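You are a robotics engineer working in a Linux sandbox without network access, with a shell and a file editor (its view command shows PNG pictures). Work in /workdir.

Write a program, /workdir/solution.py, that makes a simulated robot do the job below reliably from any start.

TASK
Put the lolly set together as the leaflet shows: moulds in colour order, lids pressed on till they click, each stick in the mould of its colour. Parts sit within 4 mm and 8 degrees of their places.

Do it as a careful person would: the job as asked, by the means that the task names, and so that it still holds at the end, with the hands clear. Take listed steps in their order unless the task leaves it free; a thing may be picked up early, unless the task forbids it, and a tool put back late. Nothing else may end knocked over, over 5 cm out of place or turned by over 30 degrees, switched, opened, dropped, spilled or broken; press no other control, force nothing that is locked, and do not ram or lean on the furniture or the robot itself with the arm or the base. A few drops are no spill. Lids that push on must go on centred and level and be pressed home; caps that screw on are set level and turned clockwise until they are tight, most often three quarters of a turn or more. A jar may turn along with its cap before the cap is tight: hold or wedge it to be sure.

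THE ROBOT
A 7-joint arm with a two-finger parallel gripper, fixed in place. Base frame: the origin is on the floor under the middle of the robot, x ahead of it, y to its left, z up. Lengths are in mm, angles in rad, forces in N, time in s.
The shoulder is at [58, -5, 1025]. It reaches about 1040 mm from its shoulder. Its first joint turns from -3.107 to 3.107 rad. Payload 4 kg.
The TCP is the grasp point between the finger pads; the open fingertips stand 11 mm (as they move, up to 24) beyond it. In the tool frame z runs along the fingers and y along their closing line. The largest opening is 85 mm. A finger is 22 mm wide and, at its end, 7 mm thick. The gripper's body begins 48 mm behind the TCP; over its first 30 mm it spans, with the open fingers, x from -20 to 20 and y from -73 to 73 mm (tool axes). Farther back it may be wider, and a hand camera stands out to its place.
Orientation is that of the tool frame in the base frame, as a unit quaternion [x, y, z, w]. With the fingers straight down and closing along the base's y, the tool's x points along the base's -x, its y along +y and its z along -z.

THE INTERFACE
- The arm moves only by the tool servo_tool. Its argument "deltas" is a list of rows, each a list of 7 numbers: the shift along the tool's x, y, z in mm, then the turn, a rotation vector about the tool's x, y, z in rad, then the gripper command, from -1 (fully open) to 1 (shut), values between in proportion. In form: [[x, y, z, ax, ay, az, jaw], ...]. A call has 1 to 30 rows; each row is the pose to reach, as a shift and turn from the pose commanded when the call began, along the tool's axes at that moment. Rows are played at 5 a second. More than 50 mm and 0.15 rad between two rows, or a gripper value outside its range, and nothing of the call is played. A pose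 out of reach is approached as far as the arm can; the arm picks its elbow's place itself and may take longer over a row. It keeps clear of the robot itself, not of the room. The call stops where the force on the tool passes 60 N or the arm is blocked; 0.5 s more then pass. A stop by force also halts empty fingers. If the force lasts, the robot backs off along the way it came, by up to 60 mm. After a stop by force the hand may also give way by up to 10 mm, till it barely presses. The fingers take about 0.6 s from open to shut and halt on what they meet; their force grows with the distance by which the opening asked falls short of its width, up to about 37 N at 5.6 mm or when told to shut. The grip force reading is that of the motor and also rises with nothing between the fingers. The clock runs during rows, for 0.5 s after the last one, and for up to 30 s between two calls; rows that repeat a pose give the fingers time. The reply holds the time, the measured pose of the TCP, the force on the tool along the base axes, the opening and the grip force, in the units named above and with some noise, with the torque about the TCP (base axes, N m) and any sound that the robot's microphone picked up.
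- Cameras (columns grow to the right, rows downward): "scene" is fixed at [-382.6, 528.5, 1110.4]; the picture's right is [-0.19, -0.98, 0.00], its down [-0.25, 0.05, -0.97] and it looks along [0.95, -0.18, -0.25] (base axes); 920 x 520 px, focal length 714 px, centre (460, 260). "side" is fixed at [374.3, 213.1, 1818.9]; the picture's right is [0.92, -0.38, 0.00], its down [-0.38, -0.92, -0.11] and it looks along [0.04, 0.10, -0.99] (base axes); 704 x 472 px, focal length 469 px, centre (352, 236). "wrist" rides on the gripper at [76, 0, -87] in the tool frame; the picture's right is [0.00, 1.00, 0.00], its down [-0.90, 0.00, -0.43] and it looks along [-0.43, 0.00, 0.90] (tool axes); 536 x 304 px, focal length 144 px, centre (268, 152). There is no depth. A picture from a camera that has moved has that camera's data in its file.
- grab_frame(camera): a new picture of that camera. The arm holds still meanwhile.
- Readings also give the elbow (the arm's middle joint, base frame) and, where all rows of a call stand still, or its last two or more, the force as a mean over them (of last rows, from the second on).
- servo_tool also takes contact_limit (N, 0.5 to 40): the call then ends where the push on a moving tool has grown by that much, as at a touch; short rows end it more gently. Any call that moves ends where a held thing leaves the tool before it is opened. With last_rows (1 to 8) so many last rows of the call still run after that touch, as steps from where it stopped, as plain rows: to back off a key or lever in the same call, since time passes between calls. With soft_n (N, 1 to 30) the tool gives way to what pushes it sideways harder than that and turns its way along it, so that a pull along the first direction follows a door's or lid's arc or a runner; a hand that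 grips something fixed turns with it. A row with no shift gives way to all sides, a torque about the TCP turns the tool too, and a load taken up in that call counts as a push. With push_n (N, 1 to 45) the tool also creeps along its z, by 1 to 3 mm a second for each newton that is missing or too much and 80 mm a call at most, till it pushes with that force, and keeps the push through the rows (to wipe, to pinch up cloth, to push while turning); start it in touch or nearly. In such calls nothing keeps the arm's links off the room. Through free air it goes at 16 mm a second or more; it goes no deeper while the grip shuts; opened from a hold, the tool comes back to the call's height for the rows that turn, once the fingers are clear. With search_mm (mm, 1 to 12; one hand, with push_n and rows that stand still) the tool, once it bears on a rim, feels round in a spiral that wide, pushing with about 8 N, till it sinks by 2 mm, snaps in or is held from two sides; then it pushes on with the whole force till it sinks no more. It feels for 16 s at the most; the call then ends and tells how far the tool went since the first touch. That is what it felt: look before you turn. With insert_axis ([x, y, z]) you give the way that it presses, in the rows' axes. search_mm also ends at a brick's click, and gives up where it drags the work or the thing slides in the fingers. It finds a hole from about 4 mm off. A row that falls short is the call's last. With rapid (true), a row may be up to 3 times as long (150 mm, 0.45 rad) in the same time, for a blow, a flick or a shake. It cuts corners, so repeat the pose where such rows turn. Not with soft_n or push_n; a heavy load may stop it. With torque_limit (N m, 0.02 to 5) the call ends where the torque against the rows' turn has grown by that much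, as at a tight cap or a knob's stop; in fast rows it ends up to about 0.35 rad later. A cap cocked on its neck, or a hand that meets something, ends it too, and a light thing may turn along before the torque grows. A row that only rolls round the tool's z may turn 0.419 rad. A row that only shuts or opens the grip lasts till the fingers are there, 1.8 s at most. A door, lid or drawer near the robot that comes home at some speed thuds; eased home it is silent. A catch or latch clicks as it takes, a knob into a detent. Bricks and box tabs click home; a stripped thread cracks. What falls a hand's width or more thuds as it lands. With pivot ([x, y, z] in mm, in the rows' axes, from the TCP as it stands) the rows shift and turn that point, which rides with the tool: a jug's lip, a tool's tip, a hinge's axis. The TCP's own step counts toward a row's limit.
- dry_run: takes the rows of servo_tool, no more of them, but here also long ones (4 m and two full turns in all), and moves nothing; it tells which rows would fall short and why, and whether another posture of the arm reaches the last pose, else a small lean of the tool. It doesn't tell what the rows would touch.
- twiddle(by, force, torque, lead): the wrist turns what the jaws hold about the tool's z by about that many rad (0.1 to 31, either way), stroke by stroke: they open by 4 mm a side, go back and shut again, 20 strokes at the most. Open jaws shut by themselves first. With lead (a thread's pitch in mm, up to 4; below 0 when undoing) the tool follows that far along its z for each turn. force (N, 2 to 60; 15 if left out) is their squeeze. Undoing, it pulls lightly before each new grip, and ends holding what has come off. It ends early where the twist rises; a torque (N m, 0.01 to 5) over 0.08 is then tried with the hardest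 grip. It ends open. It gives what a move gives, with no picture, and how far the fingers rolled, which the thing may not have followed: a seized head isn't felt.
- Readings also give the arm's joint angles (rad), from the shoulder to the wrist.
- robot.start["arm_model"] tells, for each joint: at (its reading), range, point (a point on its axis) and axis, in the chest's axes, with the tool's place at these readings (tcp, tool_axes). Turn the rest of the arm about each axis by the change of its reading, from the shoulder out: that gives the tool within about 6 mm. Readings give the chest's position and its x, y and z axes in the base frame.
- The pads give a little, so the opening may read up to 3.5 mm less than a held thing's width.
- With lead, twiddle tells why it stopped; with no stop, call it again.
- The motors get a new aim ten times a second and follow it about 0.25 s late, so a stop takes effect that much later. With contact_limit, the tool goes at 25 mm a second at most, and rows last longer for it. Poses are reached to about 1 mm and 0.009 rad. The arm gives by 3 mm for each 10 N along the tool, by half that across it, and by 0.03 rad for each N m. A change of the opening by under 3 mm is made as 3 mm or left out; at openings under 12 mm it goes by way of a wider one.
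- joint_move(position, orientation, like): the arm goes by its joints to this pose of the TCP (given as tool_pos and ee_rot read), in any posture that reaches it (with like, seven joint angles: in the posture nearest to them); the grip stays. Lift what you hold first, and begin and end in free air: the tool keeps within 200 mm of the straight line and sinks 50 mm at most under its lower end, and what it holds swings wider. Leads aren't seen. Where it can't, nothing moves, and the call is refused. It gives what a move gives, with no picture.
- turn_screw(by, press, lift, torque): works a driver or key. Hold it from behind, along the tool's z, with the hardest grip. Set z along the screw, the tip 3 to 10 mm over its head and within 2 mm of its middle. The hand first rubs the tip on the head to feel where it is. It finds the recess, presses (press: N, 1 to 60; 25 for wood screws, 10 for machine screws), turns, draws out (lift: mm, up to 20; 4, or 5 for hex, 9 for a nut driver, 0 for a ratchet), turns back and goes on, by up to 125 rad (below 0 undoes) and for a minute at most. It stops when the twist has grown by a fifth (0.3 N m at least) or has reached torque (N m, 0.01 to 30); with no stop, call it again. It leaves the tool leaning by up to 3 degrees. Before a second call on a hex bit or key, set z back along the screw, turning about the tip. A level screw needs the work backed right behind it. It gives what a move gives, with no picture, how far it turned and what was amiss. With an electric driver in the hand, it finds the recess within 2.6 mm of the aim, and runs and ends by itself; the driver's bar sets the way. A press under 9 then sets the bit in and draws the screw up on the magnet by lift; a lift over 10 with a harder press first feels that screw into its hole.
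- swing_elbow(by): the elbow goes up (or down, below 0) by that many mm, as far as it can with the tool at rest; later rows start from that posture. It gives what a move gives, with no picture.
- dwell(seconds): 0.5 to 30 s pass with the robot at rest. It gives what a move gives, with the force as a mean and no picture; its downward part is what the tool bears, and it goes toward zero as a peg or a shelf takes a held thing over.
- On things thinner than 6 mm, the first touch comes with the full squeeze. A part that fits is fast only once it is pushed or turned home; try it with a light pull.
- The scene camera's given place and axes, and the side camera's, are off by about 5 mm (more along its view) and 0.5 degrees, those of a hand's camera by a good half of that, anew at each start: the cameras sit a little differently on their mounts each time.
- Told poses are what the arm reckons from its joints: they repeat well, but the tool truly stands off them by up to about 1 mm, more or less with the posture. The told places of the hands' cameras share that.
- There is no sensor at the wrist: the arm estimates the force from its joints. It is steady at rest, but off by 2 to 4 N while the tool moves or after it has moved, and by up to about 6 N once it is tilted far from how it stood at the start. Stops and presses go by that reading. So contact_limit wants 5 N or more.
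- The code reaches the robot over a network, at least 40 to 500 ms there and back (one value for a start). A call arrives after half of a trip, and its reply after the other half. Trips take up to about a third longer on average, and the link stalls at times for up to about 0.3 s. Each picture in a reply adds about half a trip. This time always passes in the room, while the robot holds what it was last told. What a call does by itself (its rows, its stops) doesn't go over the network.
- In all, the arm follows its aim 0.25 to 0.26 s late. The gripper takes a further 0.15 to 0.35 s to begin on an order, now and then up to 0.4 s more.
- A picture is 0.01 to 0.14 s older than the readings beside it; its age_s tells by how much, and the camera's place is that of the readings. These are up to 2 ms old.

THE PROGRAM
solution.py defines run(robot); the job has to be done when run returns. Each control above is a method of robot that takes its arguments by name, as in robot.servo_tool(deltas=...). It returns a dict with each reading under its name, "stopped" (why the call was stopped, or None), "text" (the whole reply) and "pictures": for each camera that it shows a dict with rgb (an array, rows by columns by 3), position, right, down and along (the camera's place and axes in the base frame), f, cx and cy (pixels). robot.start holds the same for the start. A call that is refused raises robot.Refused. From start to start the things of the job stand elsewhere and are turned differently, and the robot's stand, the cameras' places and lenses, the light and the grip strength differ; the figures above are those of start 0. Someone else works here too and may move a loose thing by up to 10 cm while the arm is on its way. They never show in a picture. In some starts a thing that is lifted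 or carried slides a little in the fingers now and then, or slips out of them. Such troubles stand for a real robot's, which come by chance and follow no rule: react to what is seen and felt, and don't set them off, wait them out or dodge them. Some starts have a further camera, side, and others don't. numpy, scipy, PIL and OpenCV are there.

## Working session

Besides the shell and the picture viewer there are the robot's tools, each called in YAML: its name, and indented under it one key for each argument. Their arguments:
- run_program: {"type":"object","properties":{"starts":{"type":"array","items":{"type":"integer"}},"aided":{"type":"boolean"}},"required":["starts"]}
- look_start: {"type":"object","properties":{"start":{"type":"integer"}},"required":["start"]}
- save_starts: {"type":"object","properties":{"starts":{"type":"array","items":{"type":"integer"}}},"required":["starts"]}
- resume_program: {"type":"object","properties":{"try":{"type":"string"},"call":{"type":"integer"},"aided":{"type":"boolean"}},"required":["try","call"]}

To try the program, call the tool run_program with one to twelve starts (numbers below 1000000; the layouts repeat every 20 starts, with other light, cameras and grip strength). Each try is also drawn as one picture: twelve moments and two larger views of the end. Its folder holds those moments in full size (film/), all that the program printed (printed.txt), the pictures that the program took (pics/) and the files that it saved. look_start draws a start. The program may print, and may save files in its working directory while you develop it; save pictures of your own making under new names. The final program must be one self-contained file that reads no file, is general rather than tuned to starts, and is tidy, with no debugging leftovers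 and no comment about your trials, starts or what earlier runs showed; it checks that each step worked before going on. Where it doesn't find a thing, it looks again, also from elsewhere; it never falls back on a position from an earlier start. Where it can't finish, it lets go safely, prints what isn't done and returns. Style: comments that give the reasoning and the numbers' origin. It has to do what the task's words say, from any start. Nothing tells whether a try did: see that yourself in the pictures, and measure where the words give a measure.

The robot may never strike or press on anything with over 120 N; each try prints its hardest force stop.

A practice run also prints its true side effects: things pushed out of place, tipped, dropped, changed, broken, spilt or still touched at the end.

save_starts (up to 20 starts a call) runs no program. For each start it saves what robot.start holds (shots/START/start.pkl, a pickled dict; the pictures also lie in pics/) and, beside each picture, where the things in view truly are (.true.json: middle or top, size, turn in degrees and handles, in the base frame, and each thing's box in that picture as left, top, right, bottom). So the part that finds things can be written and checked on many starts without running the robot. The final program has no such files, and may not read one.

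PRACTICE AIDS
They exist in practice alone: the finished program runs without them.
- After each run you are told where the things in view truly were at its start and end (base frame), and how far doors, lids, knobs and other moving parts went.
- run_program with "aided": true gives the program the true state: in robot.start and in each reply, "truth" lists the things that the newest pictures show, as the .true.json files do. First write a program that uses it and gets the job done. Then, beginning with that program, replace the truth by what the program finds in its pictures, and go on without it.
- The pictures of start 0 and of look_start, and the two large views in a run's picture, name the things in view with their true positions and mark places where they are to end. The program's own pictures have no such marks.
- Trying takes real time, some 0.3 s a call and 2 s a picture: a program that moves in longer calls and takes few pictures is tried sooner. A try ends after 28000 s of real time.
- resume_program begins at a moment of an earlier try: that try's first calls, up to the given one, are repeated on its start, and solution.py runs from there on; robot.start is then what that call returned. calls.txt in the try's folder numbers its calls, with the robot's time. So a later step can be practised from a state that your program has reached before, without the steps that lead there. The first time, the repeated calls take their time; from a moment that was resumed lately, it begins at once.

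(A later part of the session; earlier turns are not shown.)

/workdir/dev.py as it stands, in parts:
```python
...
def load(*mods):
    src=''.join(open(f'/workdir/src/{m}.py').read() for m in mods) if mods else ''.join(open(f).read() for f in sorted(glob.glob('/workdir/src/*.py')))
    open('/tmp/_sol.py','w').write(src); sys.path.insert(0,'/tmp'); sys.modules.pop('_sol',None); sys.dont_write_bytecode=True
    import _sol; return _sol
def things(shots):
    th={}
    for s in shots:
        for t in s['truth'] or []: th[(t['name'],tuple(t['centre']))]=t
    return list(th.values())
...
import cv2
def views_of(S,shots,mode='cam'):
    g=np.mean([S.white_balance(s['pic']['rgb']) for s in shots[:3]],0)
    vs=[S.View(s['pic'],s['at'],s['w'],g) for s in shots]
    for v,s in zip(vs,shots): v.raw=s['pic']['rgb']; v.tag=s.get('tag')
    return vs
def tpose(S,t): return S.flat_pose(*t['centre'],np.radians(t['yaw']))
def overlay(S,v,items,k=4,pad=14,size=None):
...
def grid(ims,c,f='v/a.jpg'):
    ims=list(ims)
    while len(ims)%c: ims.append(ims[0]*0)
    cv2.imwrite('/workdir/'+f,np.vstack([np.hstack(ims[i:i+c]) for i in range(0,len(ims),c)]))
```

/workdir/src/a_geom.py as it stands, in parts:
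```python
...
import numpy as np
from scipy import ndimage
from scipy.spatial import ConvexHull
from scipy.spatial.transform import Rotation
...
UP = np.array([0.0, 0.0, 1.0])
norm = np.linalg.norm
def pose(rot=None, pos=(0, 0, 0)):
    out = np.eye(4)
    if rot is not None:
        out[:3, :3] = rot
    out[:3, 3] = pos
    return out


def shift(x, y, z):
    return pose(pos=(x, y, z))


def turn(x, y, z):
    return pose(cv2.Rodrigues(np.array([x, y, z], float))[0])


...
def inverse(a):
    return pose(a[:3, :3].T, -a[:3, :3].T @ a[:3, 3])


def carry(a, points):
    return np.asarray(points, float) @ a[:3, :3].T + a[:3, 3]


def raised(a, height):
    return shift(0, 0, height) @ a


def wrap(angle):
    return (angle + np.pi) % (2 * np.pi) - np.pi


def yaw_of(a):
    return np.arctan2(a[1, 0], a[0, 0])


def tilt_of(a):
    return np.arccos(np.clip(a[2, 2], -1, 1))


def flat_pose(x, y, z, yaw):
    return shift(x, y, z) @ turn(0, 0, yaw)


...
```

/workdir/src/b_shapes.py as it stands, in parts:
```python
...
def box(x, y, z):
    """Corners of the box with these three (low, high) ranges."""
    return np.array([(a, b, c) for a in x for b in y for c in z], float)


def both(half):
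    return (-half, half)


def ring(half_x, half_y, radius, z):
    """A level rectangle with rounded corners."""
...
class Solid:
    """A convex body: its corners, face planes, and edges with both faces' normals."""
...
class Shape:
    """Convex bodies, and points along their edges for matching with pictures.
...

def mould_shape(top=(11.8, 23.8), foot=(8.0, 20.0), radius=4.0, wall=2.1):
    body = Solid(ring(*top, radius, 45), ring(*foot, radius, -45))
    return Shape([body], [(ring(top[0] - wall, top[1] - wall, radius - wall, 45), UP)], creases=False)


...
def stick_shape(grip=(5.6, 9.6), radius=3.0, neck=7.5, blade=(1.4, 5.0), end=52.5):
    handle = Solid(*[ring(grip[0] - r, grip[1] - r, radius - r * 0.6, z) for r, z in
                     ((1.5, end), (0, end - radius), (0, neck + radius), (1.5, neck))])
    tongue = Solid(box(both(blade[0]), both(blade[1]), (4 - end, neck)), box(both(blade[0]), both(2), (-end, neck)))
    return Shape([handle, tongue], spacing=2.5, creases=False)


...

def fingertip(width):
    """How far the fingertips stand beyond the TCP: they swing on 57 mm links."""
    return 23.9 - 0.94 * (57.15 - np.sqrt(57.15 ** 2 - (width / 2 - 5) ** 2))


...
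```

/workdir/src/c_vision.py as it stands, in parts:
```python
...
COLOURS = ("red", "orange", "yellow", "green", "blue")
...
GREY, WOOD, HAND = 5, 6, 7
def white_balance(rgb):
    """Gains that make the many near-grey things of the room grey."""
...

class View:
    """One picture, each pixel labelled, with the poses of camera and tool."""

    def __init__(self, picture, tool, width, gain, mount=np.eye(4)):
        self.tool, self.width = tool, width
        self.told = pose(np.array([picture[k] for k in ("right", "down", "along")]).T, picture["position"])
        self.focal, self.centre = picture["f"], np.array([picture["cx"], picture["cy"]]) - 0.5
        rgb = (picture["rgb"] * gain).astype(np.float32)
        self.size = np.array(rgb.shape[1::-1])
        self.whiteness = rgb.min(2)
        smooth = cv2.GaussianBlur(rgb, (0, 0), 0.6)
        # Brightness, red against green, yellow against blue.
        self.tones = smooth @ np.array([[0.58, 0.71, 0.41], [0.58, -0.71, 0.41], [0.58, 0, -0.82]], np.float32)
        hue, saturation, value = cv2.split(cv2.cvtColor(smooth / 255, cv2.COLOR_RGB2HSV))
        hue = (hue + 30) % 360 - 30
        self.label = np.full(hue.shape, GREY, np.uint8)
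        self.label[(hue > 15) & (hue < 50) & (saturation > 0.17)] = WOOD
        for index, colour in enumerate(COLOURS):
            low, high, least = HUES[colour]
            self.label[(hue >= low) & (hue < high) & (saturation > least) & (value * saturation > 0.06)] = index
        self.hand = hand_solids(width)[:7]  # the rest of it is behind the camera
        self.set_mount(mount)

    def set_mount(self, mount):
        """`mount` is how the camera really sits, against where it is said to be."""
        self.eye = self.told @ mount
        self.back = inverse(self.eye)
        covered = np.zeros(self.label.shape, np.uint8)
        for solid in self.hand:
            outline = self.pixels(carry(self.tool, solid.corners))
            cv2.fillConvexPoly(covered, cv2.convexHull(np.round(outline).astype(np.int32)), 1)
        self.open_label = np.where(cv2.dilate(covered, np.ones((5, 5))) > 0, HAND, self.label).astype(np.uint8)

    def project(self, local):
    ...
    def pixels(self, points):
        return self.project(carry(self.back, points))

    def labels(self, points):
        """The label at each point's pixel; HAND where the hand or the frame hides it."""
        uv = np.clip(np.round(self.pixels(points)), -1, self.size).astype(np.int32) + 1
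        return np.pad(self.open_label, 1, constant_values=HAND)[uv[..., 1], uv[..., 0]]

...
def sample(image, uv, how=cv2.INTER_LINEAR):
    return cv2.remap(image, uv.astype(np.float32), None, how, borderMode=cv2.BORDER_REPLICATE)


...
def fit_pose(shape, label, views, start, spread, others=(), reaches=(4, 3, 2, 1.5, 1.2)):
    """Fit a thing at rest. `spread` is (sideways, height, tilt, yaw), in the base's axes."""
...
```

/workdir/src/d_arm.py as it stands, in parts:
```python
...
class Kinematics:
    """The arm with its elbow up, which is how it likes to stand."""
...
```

View /workdir/v/a.jpg

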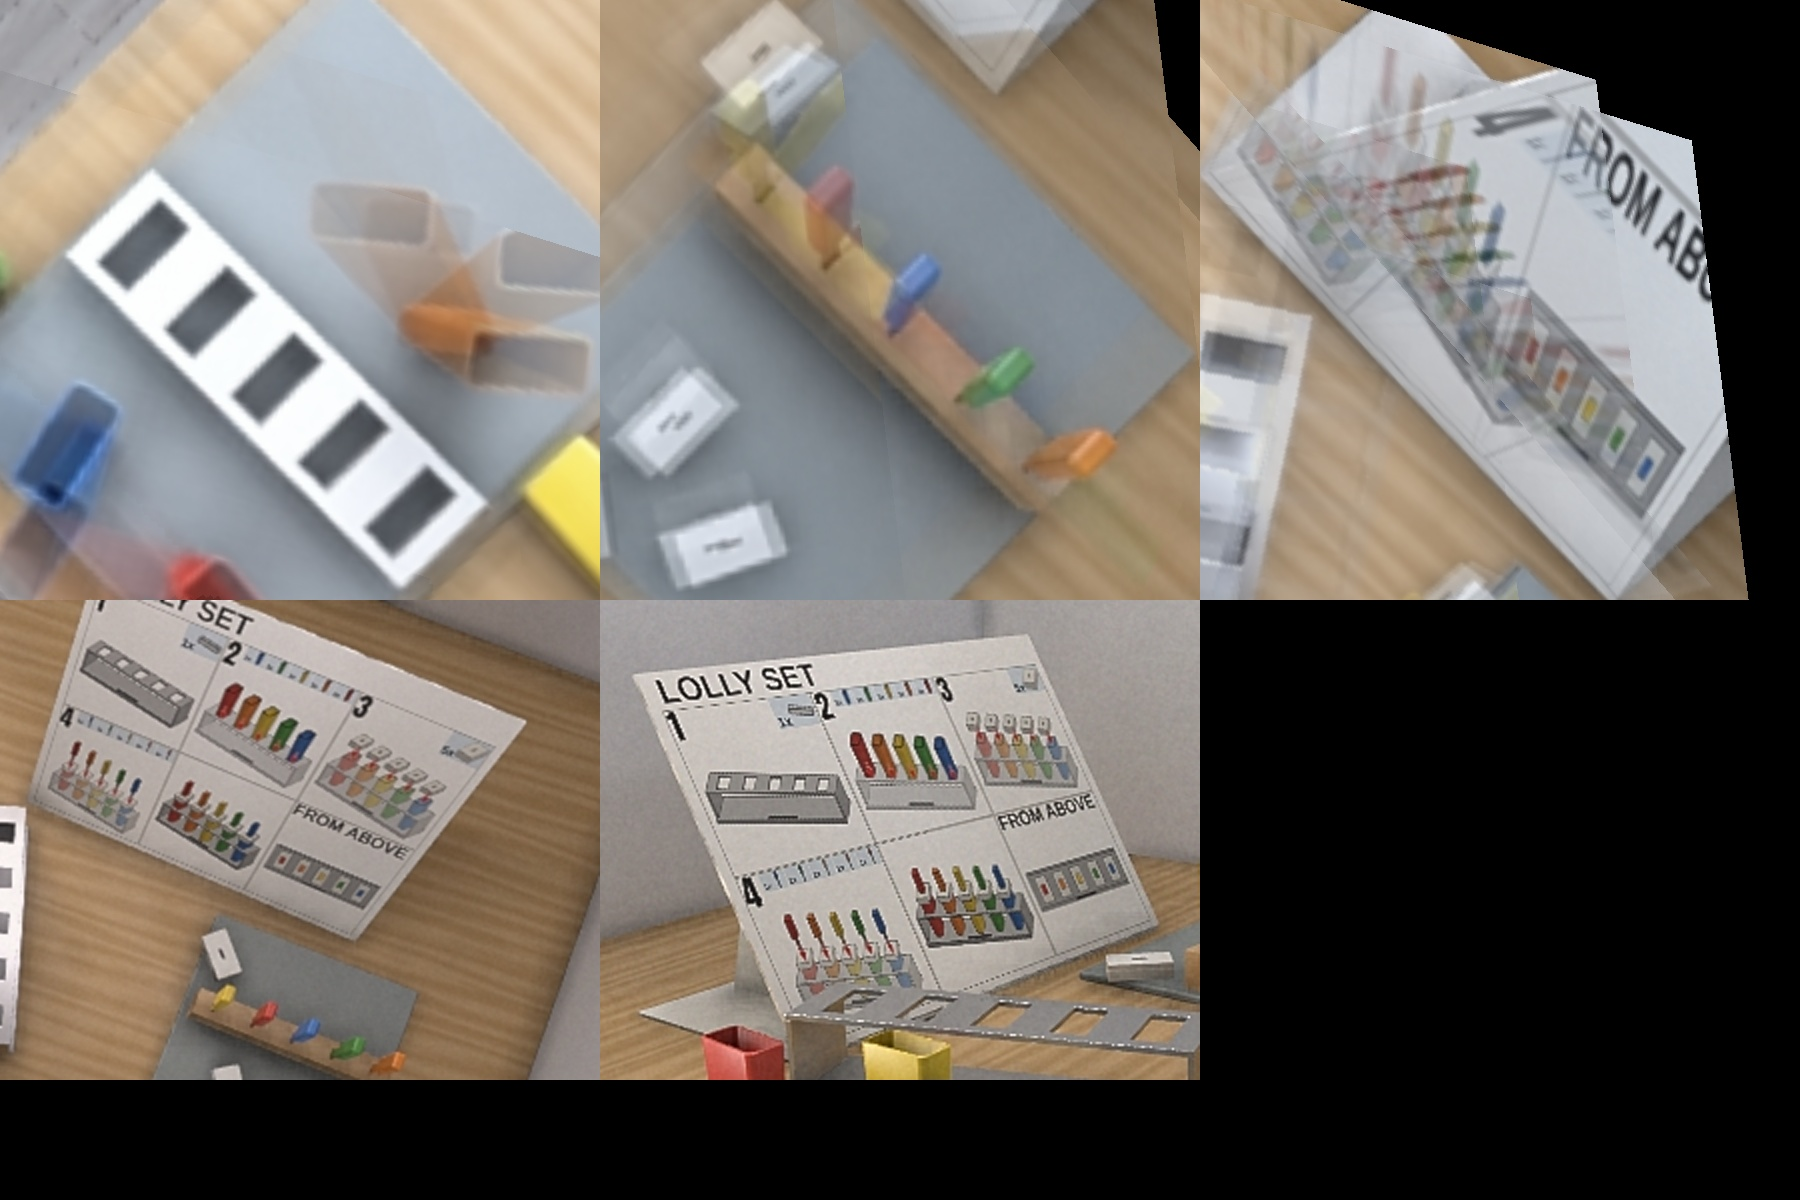

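```bash
cd /workdir && python3 - <<'EOF'
s=open('src/a_geom.py').read()
s=s.replace("from scipy import ndimage\n","from scipy import fft, ndimage\n")
open('src/a_geom.py','w').write(s)

s=open('src/b_shapes.py').read()
i=s.index('def mould_shape'); j=s.index('def fingertip')
s=s[:i]+'''def stick_shape():
    handle = Solid(*[ring(5.6 - inset, 9.6 - inset, 3 - 0.6 * inset, z)
                     for inset, z in ((1.5, 52.5), (0, 49.5), (0, 10.5), (1.5, 7.5))])
    blade = Solid(box(both(1.4), both(5), (-48.5, 7.5)), box(both(1.4), both(2), (-52.5, 7.5)))
    return Shape([handle, blade], spacing=2.5, creases=False)


def rack_shape():
    plates = [box(both(135), both(34), (31.4, 33)), box(both(135), both(39.5), (-33, -24.5))]
    plates += [box((side * 135, side * 133.4), both(34), (-24.5, 31.4)) for side in (-1, 1)]
    holes = [(ring(11.6, 23.7, 0, 33) + [PITCH * k, 0, 0], UP) for k in range(-2, 3)]
    return Shape([Solid(plate) for plate in plates], holes, spacing=6.0)


PITCH = 52.0
RACK = rack_shape()
MOULD = Shape([Solid(ring(11.8, 23.8, 4, 45), ring(8, 20, 4, -45))],
              [(ring(9.7, 21.7, 1.9, 45), UP)], creases=False)
LID = Shape([Solid(box(both(14.65), both(26.63), both(6.8)))], [(ring(1.9, 6.1, 0, 6.8), UP)], spacing=2.5)
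STICK = stick_shape()

# Fixed things, with their origin on the table top. The leaflet's is the middle of
# its lower edge; it is an A3 sheet that leans back by 30 degrees, toward its y.
MAT = Shape([Solid(box(both(150), both(120), (0, 8)))], spacing=8.0)
HOLDER = Shape([Solid(box(both(117.5), both(29.5), (0, 20)))],
               [(ring(9.5, 21.5, 0, 20) + [47 * k, 0, 0], UP) for k in range(-2, 3)], spacing=6.0)
BLOCK = Shape([Solid(box(both(118), both(12.5), (0, 38)))], spacing=8.0)
LEAFLET = Shape([Solid(box(both(212), (0, 400), (0, 1)), box(both(212), (150, 400), (1, 262)))], spacing=30.0)


'''+s[j:]
open('src/b_shapes.py','w').write(s)

s=open('src/c_vision.py').read()
i=s.index('class View:'); j=s.index('        self.focal, self.centre')
s=s[:i]+'''def camera_pose(picture):
    return pose(np.array([picture[axis] for axis in ("right", "down", "along")]).T, picture["position"])


class View:
    """One picture, each pixel labelled. `mount` is the camera's pose on the tool."""

    def __init__(self, picture, gain, tool, width, mount):
        self.tool = tool
'''+s[j:]
s=s.replace('''        """`mount` is how the camera really sits, against where it is said to be."""
        self.eye = self.told @ mount
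''','''        self.eye = self.tool @ mount
''')
s=s.replace("self.whiteness = rgb.min(2)","self.whiteness = np.log(rgb.min(2) + 10)")
s=s.replace('''        self.open_label = np.where(cv2.dilate(covered, np.ones((5, 5))) > 0, HAND, self.label).astype(np.uint8)
''','''        covered = cv2.dilate(covered, np.ones((5, 5))) > 0
        self.framed = np.pad(np.where(covered, np.uint8(HAND), self.label), 1, constant_values=HAND)
''')
s=s.replace("return np.pad(self.open_label, 1, constant_values=HAND)[uv[..., 1], uv[..., 0]]","return self.framed[uv[..., 1], uv[..., 0]]")
open('src/c_vision.py','w').write(s)
EOF
cat > src/e_find.py <<'EOF'


# ----------------------------------------------------------------------------
# Finding things from several pictures, with no idea yet of where they are
# ----------------------------------------------------------------------------

class Thing:
    def __init__(self, name, shape, label=GREY, place=None):
        self.name, self.shape, self.label, self.pose = name, shape, label, place
        self.home = False  # sits where the leaflet wants it

    def distance(self, points):
        return self.shape.distance(carry(inverse(self.pose), points))

    def corners(self):
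        return carry(self.pose, self.shape.corners)


def bodies(things):
    return [(thing.pose, thing.shape.solids) for thing in things]


def table_height(views, kin, bearing, top):
    """The level plane on which the pictures agree best about what is wood."""
    turns, radii = np.meshgrid(bearing + np.linspace(-0.9, 0.9, 120), np.linspace(300, 900, 80))
    scores = {}
    for z in np.arange(top - 600, top - 120, 4.0):
        labels = [v.labels(kin.around(turns, radii, z + 0 * radii).transpose(1, 2, 0)) for v in views]
        pairs = [((a == WOOD) & (b != HAND), (b == WOOD) & (a != HAND)) for a, b in zip(labels, labels[1:])]
        scores[z] = sum((a & b).sum() for a, b in pairs) / (sum((a | b).sum() for a, b in pairs) + 100)
    return max(scores, key=scores.get)


class Plan:
    """The table as seen from straight above, pieced together from the pictures."""

    STEP = 2.5

    def __init__(self, views, middle, half=540):
        self.views = views
        offsets = np.arange(-half, half, self.STEP)
        self.xy = np.stack(np.meshgrid(middle[0] + offsets, middle[1] + offsets, indexing="ij"), -1)

    def level(self, z):
        return np.dstack([self.xy, np.full(self.xy.shape[:2], z)])

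    def blend(self, z, feature):
        """The mean of feature(view, points) at that height; nearer pictures count more."""
        points, total, weights = self.level(z), 0, 0
        for view in self.views:
            weight = (view.labels(points) != HAND) * (300 / norm(points - view.eye[:3, 3], axis=2)) ** 3
            total, weights = total + weight * feature(view, points), weights + weight
        return total / (weights + 1e-4)

    def wood(self, z):
        """From 1 on bare wood to -1 off it; 0 where no picture shows the place."""
        return self.blend(z, lambda view, points: 2.0 * (view.labels(points) == WOOD) - 1)

    def edges(self, z):
        """Edges as complex numbers at twice their normal's angle, so that dark-to-light
        and light-to-dark add up (the rack is shiny) while grain and clutter cancel."""
        def feature(view, points):
            along_x, along_y = np.gradient(sample(view.tones, view.pixels(points)), axis=(0, 1))
            slope = along_x + 1j * along_y
            return (slope ** 2).sum(2) / ((abs(slope) ** 2).sum(2) + 6.0 ** 2)
        return ndimage.gaussian_filter(self.blend(z, feature), 0.8)

    def matches(self, image, points, weights, yaws, z, count=1, apart=20.0, spin=0):
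        """The best (score, pose) of a pattern of weighted points, turned and shifted."""
        size = [fft.next_fast_len(n + int(abs(points).max() * 1.5 / self.STEP)) for n in image.shape]
        spectrum = fft.fft2(image.astype(np.complex64), size)
        best, best_yaw = np.full(image.shape, -np.inf), np.zeros(image.shape)
        for yaw in yaws:
            cells = np.round(points[:, :2] @ turn(0, 0, yaw)[:2, :2].T / self.STEP).astype(int)
            kernel = np.zeros(size, np.complex64)
            np.add.at(kernel, tuple(cells.T), weights * np.exp(1j * spin * yaw))
            score = fft.ifft2(spectrum * fft.fft2(kernel).conj()).real[:len(image), :len(image)]
            best_yaw[score > best] = yaw
            best = np.maximum(best, score)
        found = []
        for _ in range(count):
            cell = np.unravel_index(best.argmax(), best.shape)
            found.append((best[cell], flat_pose(*self.xy[cell], z, best_yaw[cell])))
            best[norm(self.xy - self.xy[cell], axis=2) < apart] = -np.inf
        return found

    def outline(self, shape, z, count=1, apart=20.0):
        """Places where the edges of the shape's top show, its origin being at height z."""
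        top = shape.points[:, 2].max()
        upper = shape.points[:, 2] > top - 0.1
        weights = -(shape.along[upper] @ [1, 1j, 0]) ** 2 / upper.sum()
        return self.matches(self.edges(z + top), shape.points[upper], weights,
                            np.arange(0, np.pi, 0.045), z, count, apart, spin=2)

    def patch(self, image, solid, rim, yaws, z, count=1, apart=20.0):
        """Places where the image is higher under the solid than on a rim around it."""
        span = np.arange(-solid.radius - rim, solid.radius + rim, self.STEP / 2)
        points = np.stack(np.meshgrid(span, span, [0.0]), -1).reshape(-1, 3) + solid.middle
        gap = solid.distance(points)
        inner, outer = (gap < 0) & (gap > -4 * rim), (gap > 1) & (gap < rim)
        keep = inner | outer
        weights = inner / inner.sum() - outer / outer.sum()
        return self.matches(image, points[keep], weights[keep], yaws, z, count, apart)


def nearest_views(views, place, count=4):
    """The closest pictures that have this place in frame."""
    showing = [v for v in views if v.labels(place[:3, 3]) != HAND]
    return sorted(showing, key=lambda v: norm(v.eye[:3, 3] - place[:3, 3]))[:count]


def best_fit(shape, label, views, guesses, others):
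    """Fits each guess with all six freedoms, and polishes the one that meets most edges."""
    near = nearest_views(views, guesses[0])
    fits = [fit_pose(shape, label, near, guess, (6, 5, 0.12, 0.15), others, (4, 3, 2)) for guess in guesses]
    best = max(fits, key=lambda fit: fit.support)
    return fit_pose(shape, label, near, best.pose, (3, 3, 0.06, 0.06), others, (2, 1.5, 1.2))


def find_leaflet(plan, wood, table, toward):
    """Its lower edge is the one straight line of that length with wood before it and
    beside it, and none behind it. It faces the robot, give or take 0.8 rad."""
    x, y = (a.ravel() for a in np.meshgrid(np.arange(-232, 233, 2.0), np.arange(-21, 44, 2.0)))
    sheet, front = (abs(x) < 210) & (y > 0), (abs(x) < 210) & (y < 0)
    sides = (abs(x) > 212) & (y < 20)
    weights = 0.35 * front / front.sum() + 0.2 * sides / sides.sum() - 0.45 * sheet / sheet.sum()
    return plan.matches(wood, np.c_[x, y], weights, toward - np.pi / 2 + np.arange(-0.8, 0.8, 0.025), table)[0]


def find_lids(plan, table, others, wanted):
    """Lids are small patches whiter than their surroundings. Each is then fitted lying
    flat, resting askew on a mat's edge, and as it may land after a fall."""
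    white = plan.blend(table + 19, lambda view, points: sample(view.whiteness, view.pixels(points)))
    around = plan.level(table + 19)
    off_limits = ~ndimage.binary_erosion(plan.blend(table + 19, lambda *_: 1.0) > 0.5, iterations=12)
    for thing in others:
        if thing.shape in (LEAFLET, HOLDER):
            off_limits |= thing.distance(around) < 4
    white[off_limits] = np.median(white[~off_limits])
    askew = [turn(0.3 * np.cos(a), 0.3 * np.sin(a), 0) for a in np.arange(6) * np.pi / 3]
    fits = []
    for score, place in plan.patch(white, LID.solids[0], 7, np.arange(0, np.pi, 0.13), table + 13, 16, 24.0):
        if score < 0.1 or len(fits) >= wanted + 2:
            break
        if any(thing.distance(place[:3, 3] + 5 * UP) < 8 for thing in others if thing.shape is not MAT):
            continue
        guesses = [raised(place, 2), raised(place, -6)] + [place @ lean for lean in askew]
        fit = best_fit(LID, GREY, plan.views, guesses, bodies(others))
        if fit.support < 0.6:
            fallen = [raised(place, 5) @ turn(0, side * np.pi / 2, 0) for side in (1, -1)]
            fallen += [raised(place, up) @ turn(0, np.pi, 0) for up in (2, -6)]
            fit = max(fit, best_fit(LID, GREY, plan.views, fallen, bodies(others)), key=lambda f: f.support)
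        if fit.support > 0.4 and all(norm(fit.pose[:3, 3] - f.pose[:3, 3]) > 18 for f in fits):
            fits.append(fit)
    return sorted(fits, key=lambda fit: -fit.support)[:wanted]


class ColourSpace:
    """For each small cell above the table, the share of pictures that show it in each colour."""

    STEP = 5.0

    def __init__(self, plan, table, leaflet):
        self.views, self.table = plan.views, table
        self.points = np.stack([plan.level(z)[::2, ::2] for z in table + np.arange(-10, 170, self.STEP)], 2)
        self.hits = np.zeros((len(COLOURS), *self.points.shape[:3]), np.uint8)
        self.seen = np.zeros(self.points.shape[:3], np.uint8)
        for view in plan.views:
            labels = view.labels(self.points)
            self.seen += labels != HAND
            self.hits += labels == np.arange(len(COLOURS))[:, None, None, None]
        self.real = self.points[..., 2] > table
        if leaflet:  # its drawings have the parts' own colours
            self.real &= leaflet.distance(self.points) > 8

    def find(self, part, others):
        """The fit of the mould or stick, or None."""
        share = self.hits[part.label] / np.maximum(self.seen, 2)
        clusters, _ = ndimage.label((share > 0.6) & self.real)
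        sizes = np.bincount(clusters.ravel())[1:]
        fits = []
        for index in np.argsort(-sizes)[:4]:
            cloud = self.points[clusters == index + 1]
            for other in others:
                if other.label == part.label:
                    cloud = cloud[other.distance(cloud) > 8]
            if len(cloud) >= 25:
                guesses = self.guesses(part.shape, cloud, share)
                if guesses:
                    fits.append(best_fit(part.shape, part.label, self.views, guesses, bodies(others)))
        return max(fits, key=lambda fit: fit.support, default=None)

    def guesses(self, shape, cloud, share):
        """Poses that are coloured inside and not just outside, standing, lying or aslant."""
        body, middle = shape.solids[0], cloud.mean(0)
        skin = body.skin(12) - body.middle
        inner, outer = skin * 0.6, skin + 7 * skin / abs(skin).max(0)
        shifts = np.stack(np.meshgrid(*[np.arange(-12, 13, 4.0)] * 3), -1).reshape(-1, 1, 3) + middle
        longest = np.linalg.svd(cloud - middle, full_matrices=False)[2][0]
        heading, slant = np.arctan2(longest[1], longest[0]), np.arccos(longest[2])
        scored = []
        for tilt in (0, np.pi, np.pi / 2, -np.pi / 2, slant, slant + np.pi):
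            tried = []
            for roll in np.arange(12) * np.pi / 12:
                facing = turn(0, 0, heading) @ turn(0, tilt, 0) @ turn(0, 0, roll)
                score = (self.mean(share, shifts + carry(facing, inner))
                         - self.mean(share, shifts + carry(facing, outer)))
                # Things don't float, unless on top of another, and don't sink.
                gap = shifts[:, 0, 2] + carry(facing, shape.corners - body.middle)[:, 2].min() - self.table
                score -= 0.08 * (gap > 16) + (gap < -8)
                tried.append((score.max(), shift(*shifts[score.argmax(), 0]) @ facing @ shift(*-body.middle)))
            scored.append(max(tried, key=lambda item: item[0]))
        scored.sort(key=lambda item: -item[0])
        self.last = scored[0][0]
        return [place for score, place in scored[:4] if score > max(0.2, scored[0][0] - 0.05)]

    def mean(self, share, points):
        cells = np.round((points - self.points[0, 0, 0]) / self.STEP).astype(np.int32)
        cells = np.clip(cells, 0, np.array(share.shape) - 1)
        return share[cells[..., 0], cells[..., 1], cells[..., 2]].mean(-1)
EOF
python3 - <<'EOF'
s=open('/workdir/dev.py').read()
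i=s.index('def views_of'); j=s.index('def tpose')
s=s[:i]+'''def views_of(S,shots,M=np.eye(4)):
    g=np.mean([S.white_balance(s['pic']['rgb']) for s in shots[:3]],0)
    E0=S.pose(np.array([[0,-.9028,-.4301],[1,0,0],[0,-.4301,.9028]]),[76.3,0,-86.7])
    vs=[S.View(s['pic'],g,S.pose(S.camera_pose(s['pic'])[:3,:3]@E0[:3,:3].T,s['at'][:3,3]),s['w'],E0@M) for s in shots]
    for v,s in zip(vs,shots): v.raw=s['pic']['rgb']; v.tag=s.get('tag')
    return vs
'''+s[j:]
open('/workdir/dev.py','w').write(s)
EOF
cat > t_find.py <<'EOF'
from dev import *; S=load()
cal=pickle.load(open('cal.pkl','rb')); kin=S.Kinematics(pickle.load(open('shots/0/start.pkl','rb')))
def err(T,t): return (T[:3,3]-t['centre']).round(1).tolist(), round(float(np.degrees(S.tilt_of(T)))),t['tilt'], round(float(np.degrees(S.wrap(2*(S.yaw_of(T)-np.radians(t['yaw'])))/2)))
for fn in list(cal)[int(sys.argv[1]):int(sys.argv[2])]:
    sh=pickle.load(open(fn,'rb')); th=things(sh); rk=[t for t in th if 'rack' in t['name']][0]; t0=time.time()
    vs=views_of(S,sh[:6]); z=S.table_height([vs[i] for i in (1,0,4)],kin,.72,1090); mid=kin.around(.72,620,0)
    p=S.Plan(vs,mid); r=p.outline(S.RACK,z+33,3,40); print(fn,'table',z,'rack',[round(float(a),2) for a,_ in r],err(r[0][1],rk),'%.1fs'%(time.time()-t0))
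    M,T=cal[fn]; vs=views_of(S,sh,M); z=T[2,3]-33; p=S.Plan(vs,mid); wood=p.wood(z+4)
    sc,L=S.find_leaflet(p,wood,z,.72); h=p.outline(S.HOLDER,z,2,40); m=p.patch(-wood,S.MAT.solids[0],10,np.arange(0,np.pi,.035),z,3,200)
    pp=lambda a:[(round(float(s),2),P[:2,3].round().tolist(),round(float(np.degrees(S.yaw_of(P))))) for s,P in a]
    print('  leaflet',pp([(sc,L)]),'holder',pp(h),'mats',pp(m),'%.1fs'%(time.time()-t0))
    oth=[S.Thing('l',S.LEAFLET,place=L),S.Thing('h',S.HOLDER,place=h[0][1]),S.Thing('r',S.RACK,place=T)]
    cs=S.ColourSpace(p,z,oth[0]); print('  space %.1fs'%(time.time()-t0))
    for kind,shape in (('mould',S.MOULD),('stick',S.STICK)):
        out=[]
        for i,c in enumerate(S.COLOURS):
            P=S.Thing(c,shape,i); f=cs.find(P,oth); t=[t for t in th if t['name']==f'{c} lolly {kind}'][0]
            out.append((c[0],round(float(f.support),2),*err(f.pose,t)) if f else None)
            if f: P.pose=f.pose; oth.append(P)
        print('  ',kind,out,'%.1fs'%(time.time()-t0))
    fs=S.find_lids(p,z,oth,7); lids=[t for t in th if 'lid' in t['name']]
    print('   lids',[(round(float(f.support),2),*err(f.pose,min(lids,key=lambda t:np.linalg.norm(f.pose[:3,3]-t['centre'])))) for f in fs],'%.1fs'%(time.time()-t0))
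EOF
(OMP_NUM_THREADS=1 python3 t_find.py 0 4 > /tmp/a.txt 2>&1 &) ; sleep 1; OMP_NUM_THREADS=1 python3 t_find.py 4 8; sleep 8; cat /tmp/a.txt
```

```text
runs/006_start19/shots.pkl table 746.0 rack [0.39, 0.29, 0.27] ([-2.5, 3.3, 6.0], 0, 0, 1) 1.7s
  leaflet [(0.93, [661.0, 481.0], -46)] holder [(0.78, [286.0, 529.0], 134), (0.56, [254.0, 561.0], 137)] mats [(1.09, [266.0, 526.0], 134), (1.02, [666.0, 89.0], 134), (0.84, [836.0, 471.0], 134)] 6.1s
  space 8.4s
   mould [('r', 0.28, [-3.1, 8.8, -4.7], 172, 0, -66), ('o', 0.6, [-1.6, -0.3, -3.0], 0, 0, 1), ('y', 0.65, [-0.7, 0.9, -2.4], 87, 88, 7), ('g', 0.7, [-1.6, -0.3, -3.8], 1, 0, 0), ('b', 0.71, [-0.9, -0.4, -2.4], 0, 0, 0)] 13.6s
   stick [('r', 0.74, [-368.3, 439.3, -15.7], 2, 1, -29), ('o', 0.58, [-375.2, 501.8, -15.1], 5, 1, -57), ('y', 0.56, [-1.2, 0.5, -3.0], 2, 1, 0), ('g', 0.44, [-0.6, 0.8, -3.1], 0, 1, -1), ('b', 0.47, [-1.9, -0.2, -3.0], 1, 1, 2)] 16.3s
   lids [] 20.2s
runs/006_start3/shots.pkl table 742.0 rack [0.51, 0.38, 0.37] ([1.0, 0.8, 2.0], 0, 0, 1) 1.6s
  leaflet [(0.93, [654.0, 431.0], -40)] holder [(0.77, [219.0, 529.0], 134), (0.55, [251.0, 496.0], 134)] mats [(1.18, [249.0, 579.0], 134), (1.09, [599.0, 91.0], 132), (0.8, [659.0, 581.0], 140)] 5.8s
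  space 8.0s
   mould [('r', 0.74, [0.1, 0.1, 0.5], 0, 0, 0), ('o', 0.57, [-0.1, 0.4, -0.1], 0, 0, 2), ('y', 0.76, [0.2, -0.2, 0.5], 0, 0, 0), ('g', 0.31, [-2.3, 5.7, 5.4], 174, 0, 55), ('b', 0.75, [-1.0, 0.1, 0.8], 1, 0, -1)] 13.4s
   stick [('r', 0.66, [-490.7, 468.7, -20.2], 1, 1, 5), ('o', 0.35, [1.7, -0.5, 0.9], 2, 1, 2), ('y', 0.64, [0.6, -1.1, 1.4], 2, 1, 1), ('g', 0.74, [-453.1, 504.6, -13.0], 3, 1, -21), ('b', 0.48, [-0.6, -0.2, 1.2], 1, 1, 0)] 16.4s
   lids [(0.4, [-303.2, -249.3, 0.3], 15, 0, 56)] 21.4s
runs/006_start4/shots.pkl table 746.0 rack [0.44, 0.31, 0.31] ([-1.0, -1.2, 6.0], 0, 0, 0) 1.6s
  leaflet [(0.81, [674.0, 374.0], -47)] holder [(0.79, [311.0, 426.0], 137), (0.58, [276.0, 459.0], 137)] mats [(1.2, [349.0, 466.0], 136), (0.99, [761.0, 54.0], 138), (0.78, [326.0, 4.0], 134)] 5.9s
  space 8.2s
   mould [('r', 0.74, [-1.3, 0.5, 0.9], 1, 0, 0), ('o', 0.55, [-0.4, 0.1, 0.3], 1, 0, -1), ('y', 0.73, [-0.7, 0.6, 0.2], 0, 0, 0), ('g', 0.68, [-0.9, 0.4, 0.4], 0, 0, 1), ('b', 0.66, [-1.1, 0.1, 0.6], 0, 0, 0)] 13.2s
   stick [('r', 0.49, [0.4, -0.1, 0.4], 2, 1, 4), ('o', 0.34, [16.8, -13.0, 21.0], 49, 1, -1), ('y', 0.6, [-402.7, 181.3, -13.3], 16, 1, 89), ('g', 0.47, [-0.8, 0.5, 0.0], 1, 1, 1), ('b', 0.41, [0.5, -0.2, 0.4], 2, 1, 3)] 16.1s
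   lids [] 20.1s
runs/006_start6/shots.pkl table 750.0 rack [0.48, 0.38, 0.37] ([1.5, 0.8, 10.0], 0, 0, 2) 1.7s
  leaflet [(0.88, [661.0, 444.0], -46)] holder [(0.76, [286.0, 531.0], 134), (0.54, [254.0, 564.0], 137)] mats [(1.05, [341.0, 559.0], 136), (1.04, [689.0, 69.0], 136), (0.7, [156.0, 814.0], 44)] 5.8s
  space 8.1s
   mould [('r', 0.74, [-1.5, 0.5, 1.2], 0, 0, 0), ('o', 0.54, [-0.5, 0.8, 1.6], 1, 0, 0), ('y', 0.54, [-0.9, 1.0, 1.4], 82, 82, 0), ('g', 0.3, [-2.7, 1.9, 0.5], 2, 0, 34), ('b', 0.71, [-0.9, 1.3, 1.8], 0, 0, 0)] 13.0s
   stick [('r', 0.47, [0.5, 0.8, 1.9], 2, 1, 5), ('o', 0.31, [-0.3, 1.2, 1.4], 1, 1, 4), ('y', 0.59, [-0.1, 1.7, 1.5], 2, 1, 5), ('g', 0.48, [0.9, 0.2, 2.0], 1, 1, -7), ('b', 0.6, [-1.2, 1.6, 1.8], 1, 1, 5)] 15.8s
   lids [] 19.4s
runs/005_start0/shots.pkl table 750.0 rack [0.47, 0.35, 0.34] ([1.5, -1.7, 10.0], 0, 0, 1) 1.8s
  leaflet [(0.83, [731.0, 454.0], -47)] holder [(0.64, [289.0, 601.0], 134), (0.49, [254.0, 634.0], 137)] mats [(1.09, [266.0, 599.0], 134), (1.08, [689.0, 136.0], 134), (0.85, [754.0, 606.0], 132)] 6.1s
  space 8.6s
   mould [('r', 0.56, [-1.2, 1.4, -2.5], 0, 0, 1), ('o', 0.45, [-0.2, 1.0, -2.2], 1, 0, -2), ('y', 0.69, [0.1, 0.6, -1.8], 1, 0, 0), ('g', 0.28, [-0.7, 0.4, 12.4], 1, 0, 3), ('b', 0.25, [1.6, 1.2, 4.4], 177, 0, 13)] 13.5s
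   stick [('r', 0.46, [1.2, 0.3, -2.2], 2, 1, 9), ('o', 0.41, [1.2, 1.1, -2.1], 2, 1, 5), ('y', 0.46, [0.5, 0.8, -1.7], 1, 1, 10), ('g', 0.72, [-583.0, 365.2, -11.8], 3, 1, 48), ('b', 0.52, [0.1, 0.8, -2.0], 2, 1, 5)] 16.2s
   lids [] 19.2s
runs/005_start1/shots.pkl table 742.0 rack [0.48, 0.35, 0.35] ([0.5, -3.2, 2.0], 0, 0, 0) 1.5s
  leaflet [(0.93, [709.0, 371.0], -46)] holder [(0.79, [289.0, 456.0], 134), (0.56, [256.0, 491.0], 134)] mats [(1.16, [279.0, 444.0], 136), (1.01, [754.0, 71.0], 134), (0.89, [744.0, 504.0], 134)] 5.7s
  space 8.3s
   mould [('r', 0.4, [-3.4, -0.2, 0.1], 2, 0, -17), ('o', 0.49, [-0.3, -1.1, 1.9], 0, 0, 0), ('y', 0.4, [-2.6, -2.9, 5.3], 170, 0, 14), ('g', 0.57, [0.8, -1.7, 1.6], 1, 0, 0), ('b', 0.65, [0.5, -1.1, 1.9], 1, 0, 0)] 13.6s
   stick [('r', 0.55, [1.6, -1.5, 1.8], 4, 1, 12), ('o', 0.33, [18.7, -17.4, 32.4], 60, 1, -1), ('y', 0.55, [-0.7, -0.8, 2.7], 2, 1, -4), ('g', 0.45, [-476.5, 542.6, -9.7], 2, 1, -25), ('b', 0.61, [-1.2, -1.4, 2.7], 2, 1, -1)] 16.6s
   lids [(0.4, [-667.1, 111.9, 0.3], 19, 0, 83)] 21.1s
runs/006_start13/shots.pkl table 750.0 rack [0.36, 0.25, 0.23] ([2.0, -5.2, 10.0], 0, 0, -1) 1.6s
  leaflet [(0.87, [686.0, 526.0], -39)] holder [(0.73, [254.0, 636.0], 134), (0.54, [221.0, 669.0], 134)] mats [(1.11, [286.0, 684.0], 136), (1.08, [644.0, 179.0], 134), (0.87, [984.0, -21.0], 44)] 5.9s
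  space 8.4s
   mould [('r', 0.74, [-0.5, 0.3, -0.6], 0, 0, 0), ('o', 0.65, [-0.5, 0.7, -0.5], 1, 0, -2), ('y', 0.72, [-0.5, 0.3, -0.2], 0, 0, 0), ('g', 0.32, [-3.9, 12.7, 2.1], 173, 0, 61), ('b', 0.57, [-0.6, 0.5, -0.5], 1, 0, 1)] 13.2s
   stick [('r', 0.48, [-0.7, 0.7, 1.2], 1, 1, 23), ('o', 0.95, [-657.2, 489.6, -17.9], 3, 1, 33), ('y', 0.63, [0.2, 0.4, 0.4], 1, 1, 1), ('g', 0.64, [-483.8, 533.1, -14.6], 1, 1, 25), ('b', 0.65, [-408.0, 396.3, -15.8], 2, 1, 11)] 15.9s
   lids [(0.49, [-514.6, 687.0, 3.2], 95, 0, -28), (0.44, [-519.1, -50.7, 0.6], 177, 0, 17)] 19.3s
runs/006_start17/shots.pkl table 746.0 rack [0.36, 0.29, 0.26] ([1.5, -0.2, 6.0], 0, 0, 2) 1.7s
  leaflet [(0.93, [574.0, 431.0], -50)] holder [(0.77, [216.0, 459.0], 134), (0.55, [184.0, 491.0], 134)] mats [(1.18, [196.0, 456.0], 134), (1.15, [584.0, 24.0], 134), (0.82, [746.0, 411.0], 130)] 6.1s
  space 8.4s
   mould [('r', 0.65, [-0.5, -0.5, 1.9], 0, 0, 0), ('o', 0.53, [-0.2, -0.4, 1.6], 0, 0, 0), ('y', 0.16, [343.5, -91.3, 58.6], 3, 88, -72), ('g', 0.66, [-0.9, -0.1, 2.0], 0, 0, 0), ('b', 0.83, [-1.4, 0.3, 0.2], 1, 0, -1)] 13.8s
   stick [('r', 0.58, [-339.7, 333.2, -12.8], 4, 1, -2), ('o', 0.45, [1.3, -2.8, 1.9], 5, 1, 0), ('y', 0.76, [-1.0, -0.6, 3.2], 2, 1, 1), ('g', 0.5, [-0.2, -0.7, 2.1], 0, 1, -1), ('b', 0.52, [-0.4, -0.1, 2.1], 1, 1, -3)] 16.5s
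   lids [] 21.0s
```

```bash
cd /workdir && python3 - <<'EOF'
from dev import *; S=load()
pal=np.array([[0,0,255],[0,128,255],[0,255,255],[0,200,0],[255,0,0],[160,160,160],[70,100,120],[0,0,0]],np.uint8); ims=[]
for fn,idx in (('runs/005_start0/shots.pkl',(4,5)),('runs/006_start13/shots.pkl',(4,5)),('runs/006_start17/shots.pkl',(3,5))):
    vs=views_of(S,pickle.load(open(fn,'rb')))
    for i in idx: ims+=[vs[i].raw[:,:,::-1],pal[vs[i].framed[1:-1,1:-1]]]
grid(ims,4,'v/b.png')
EOF
```

```text
(no output)
```

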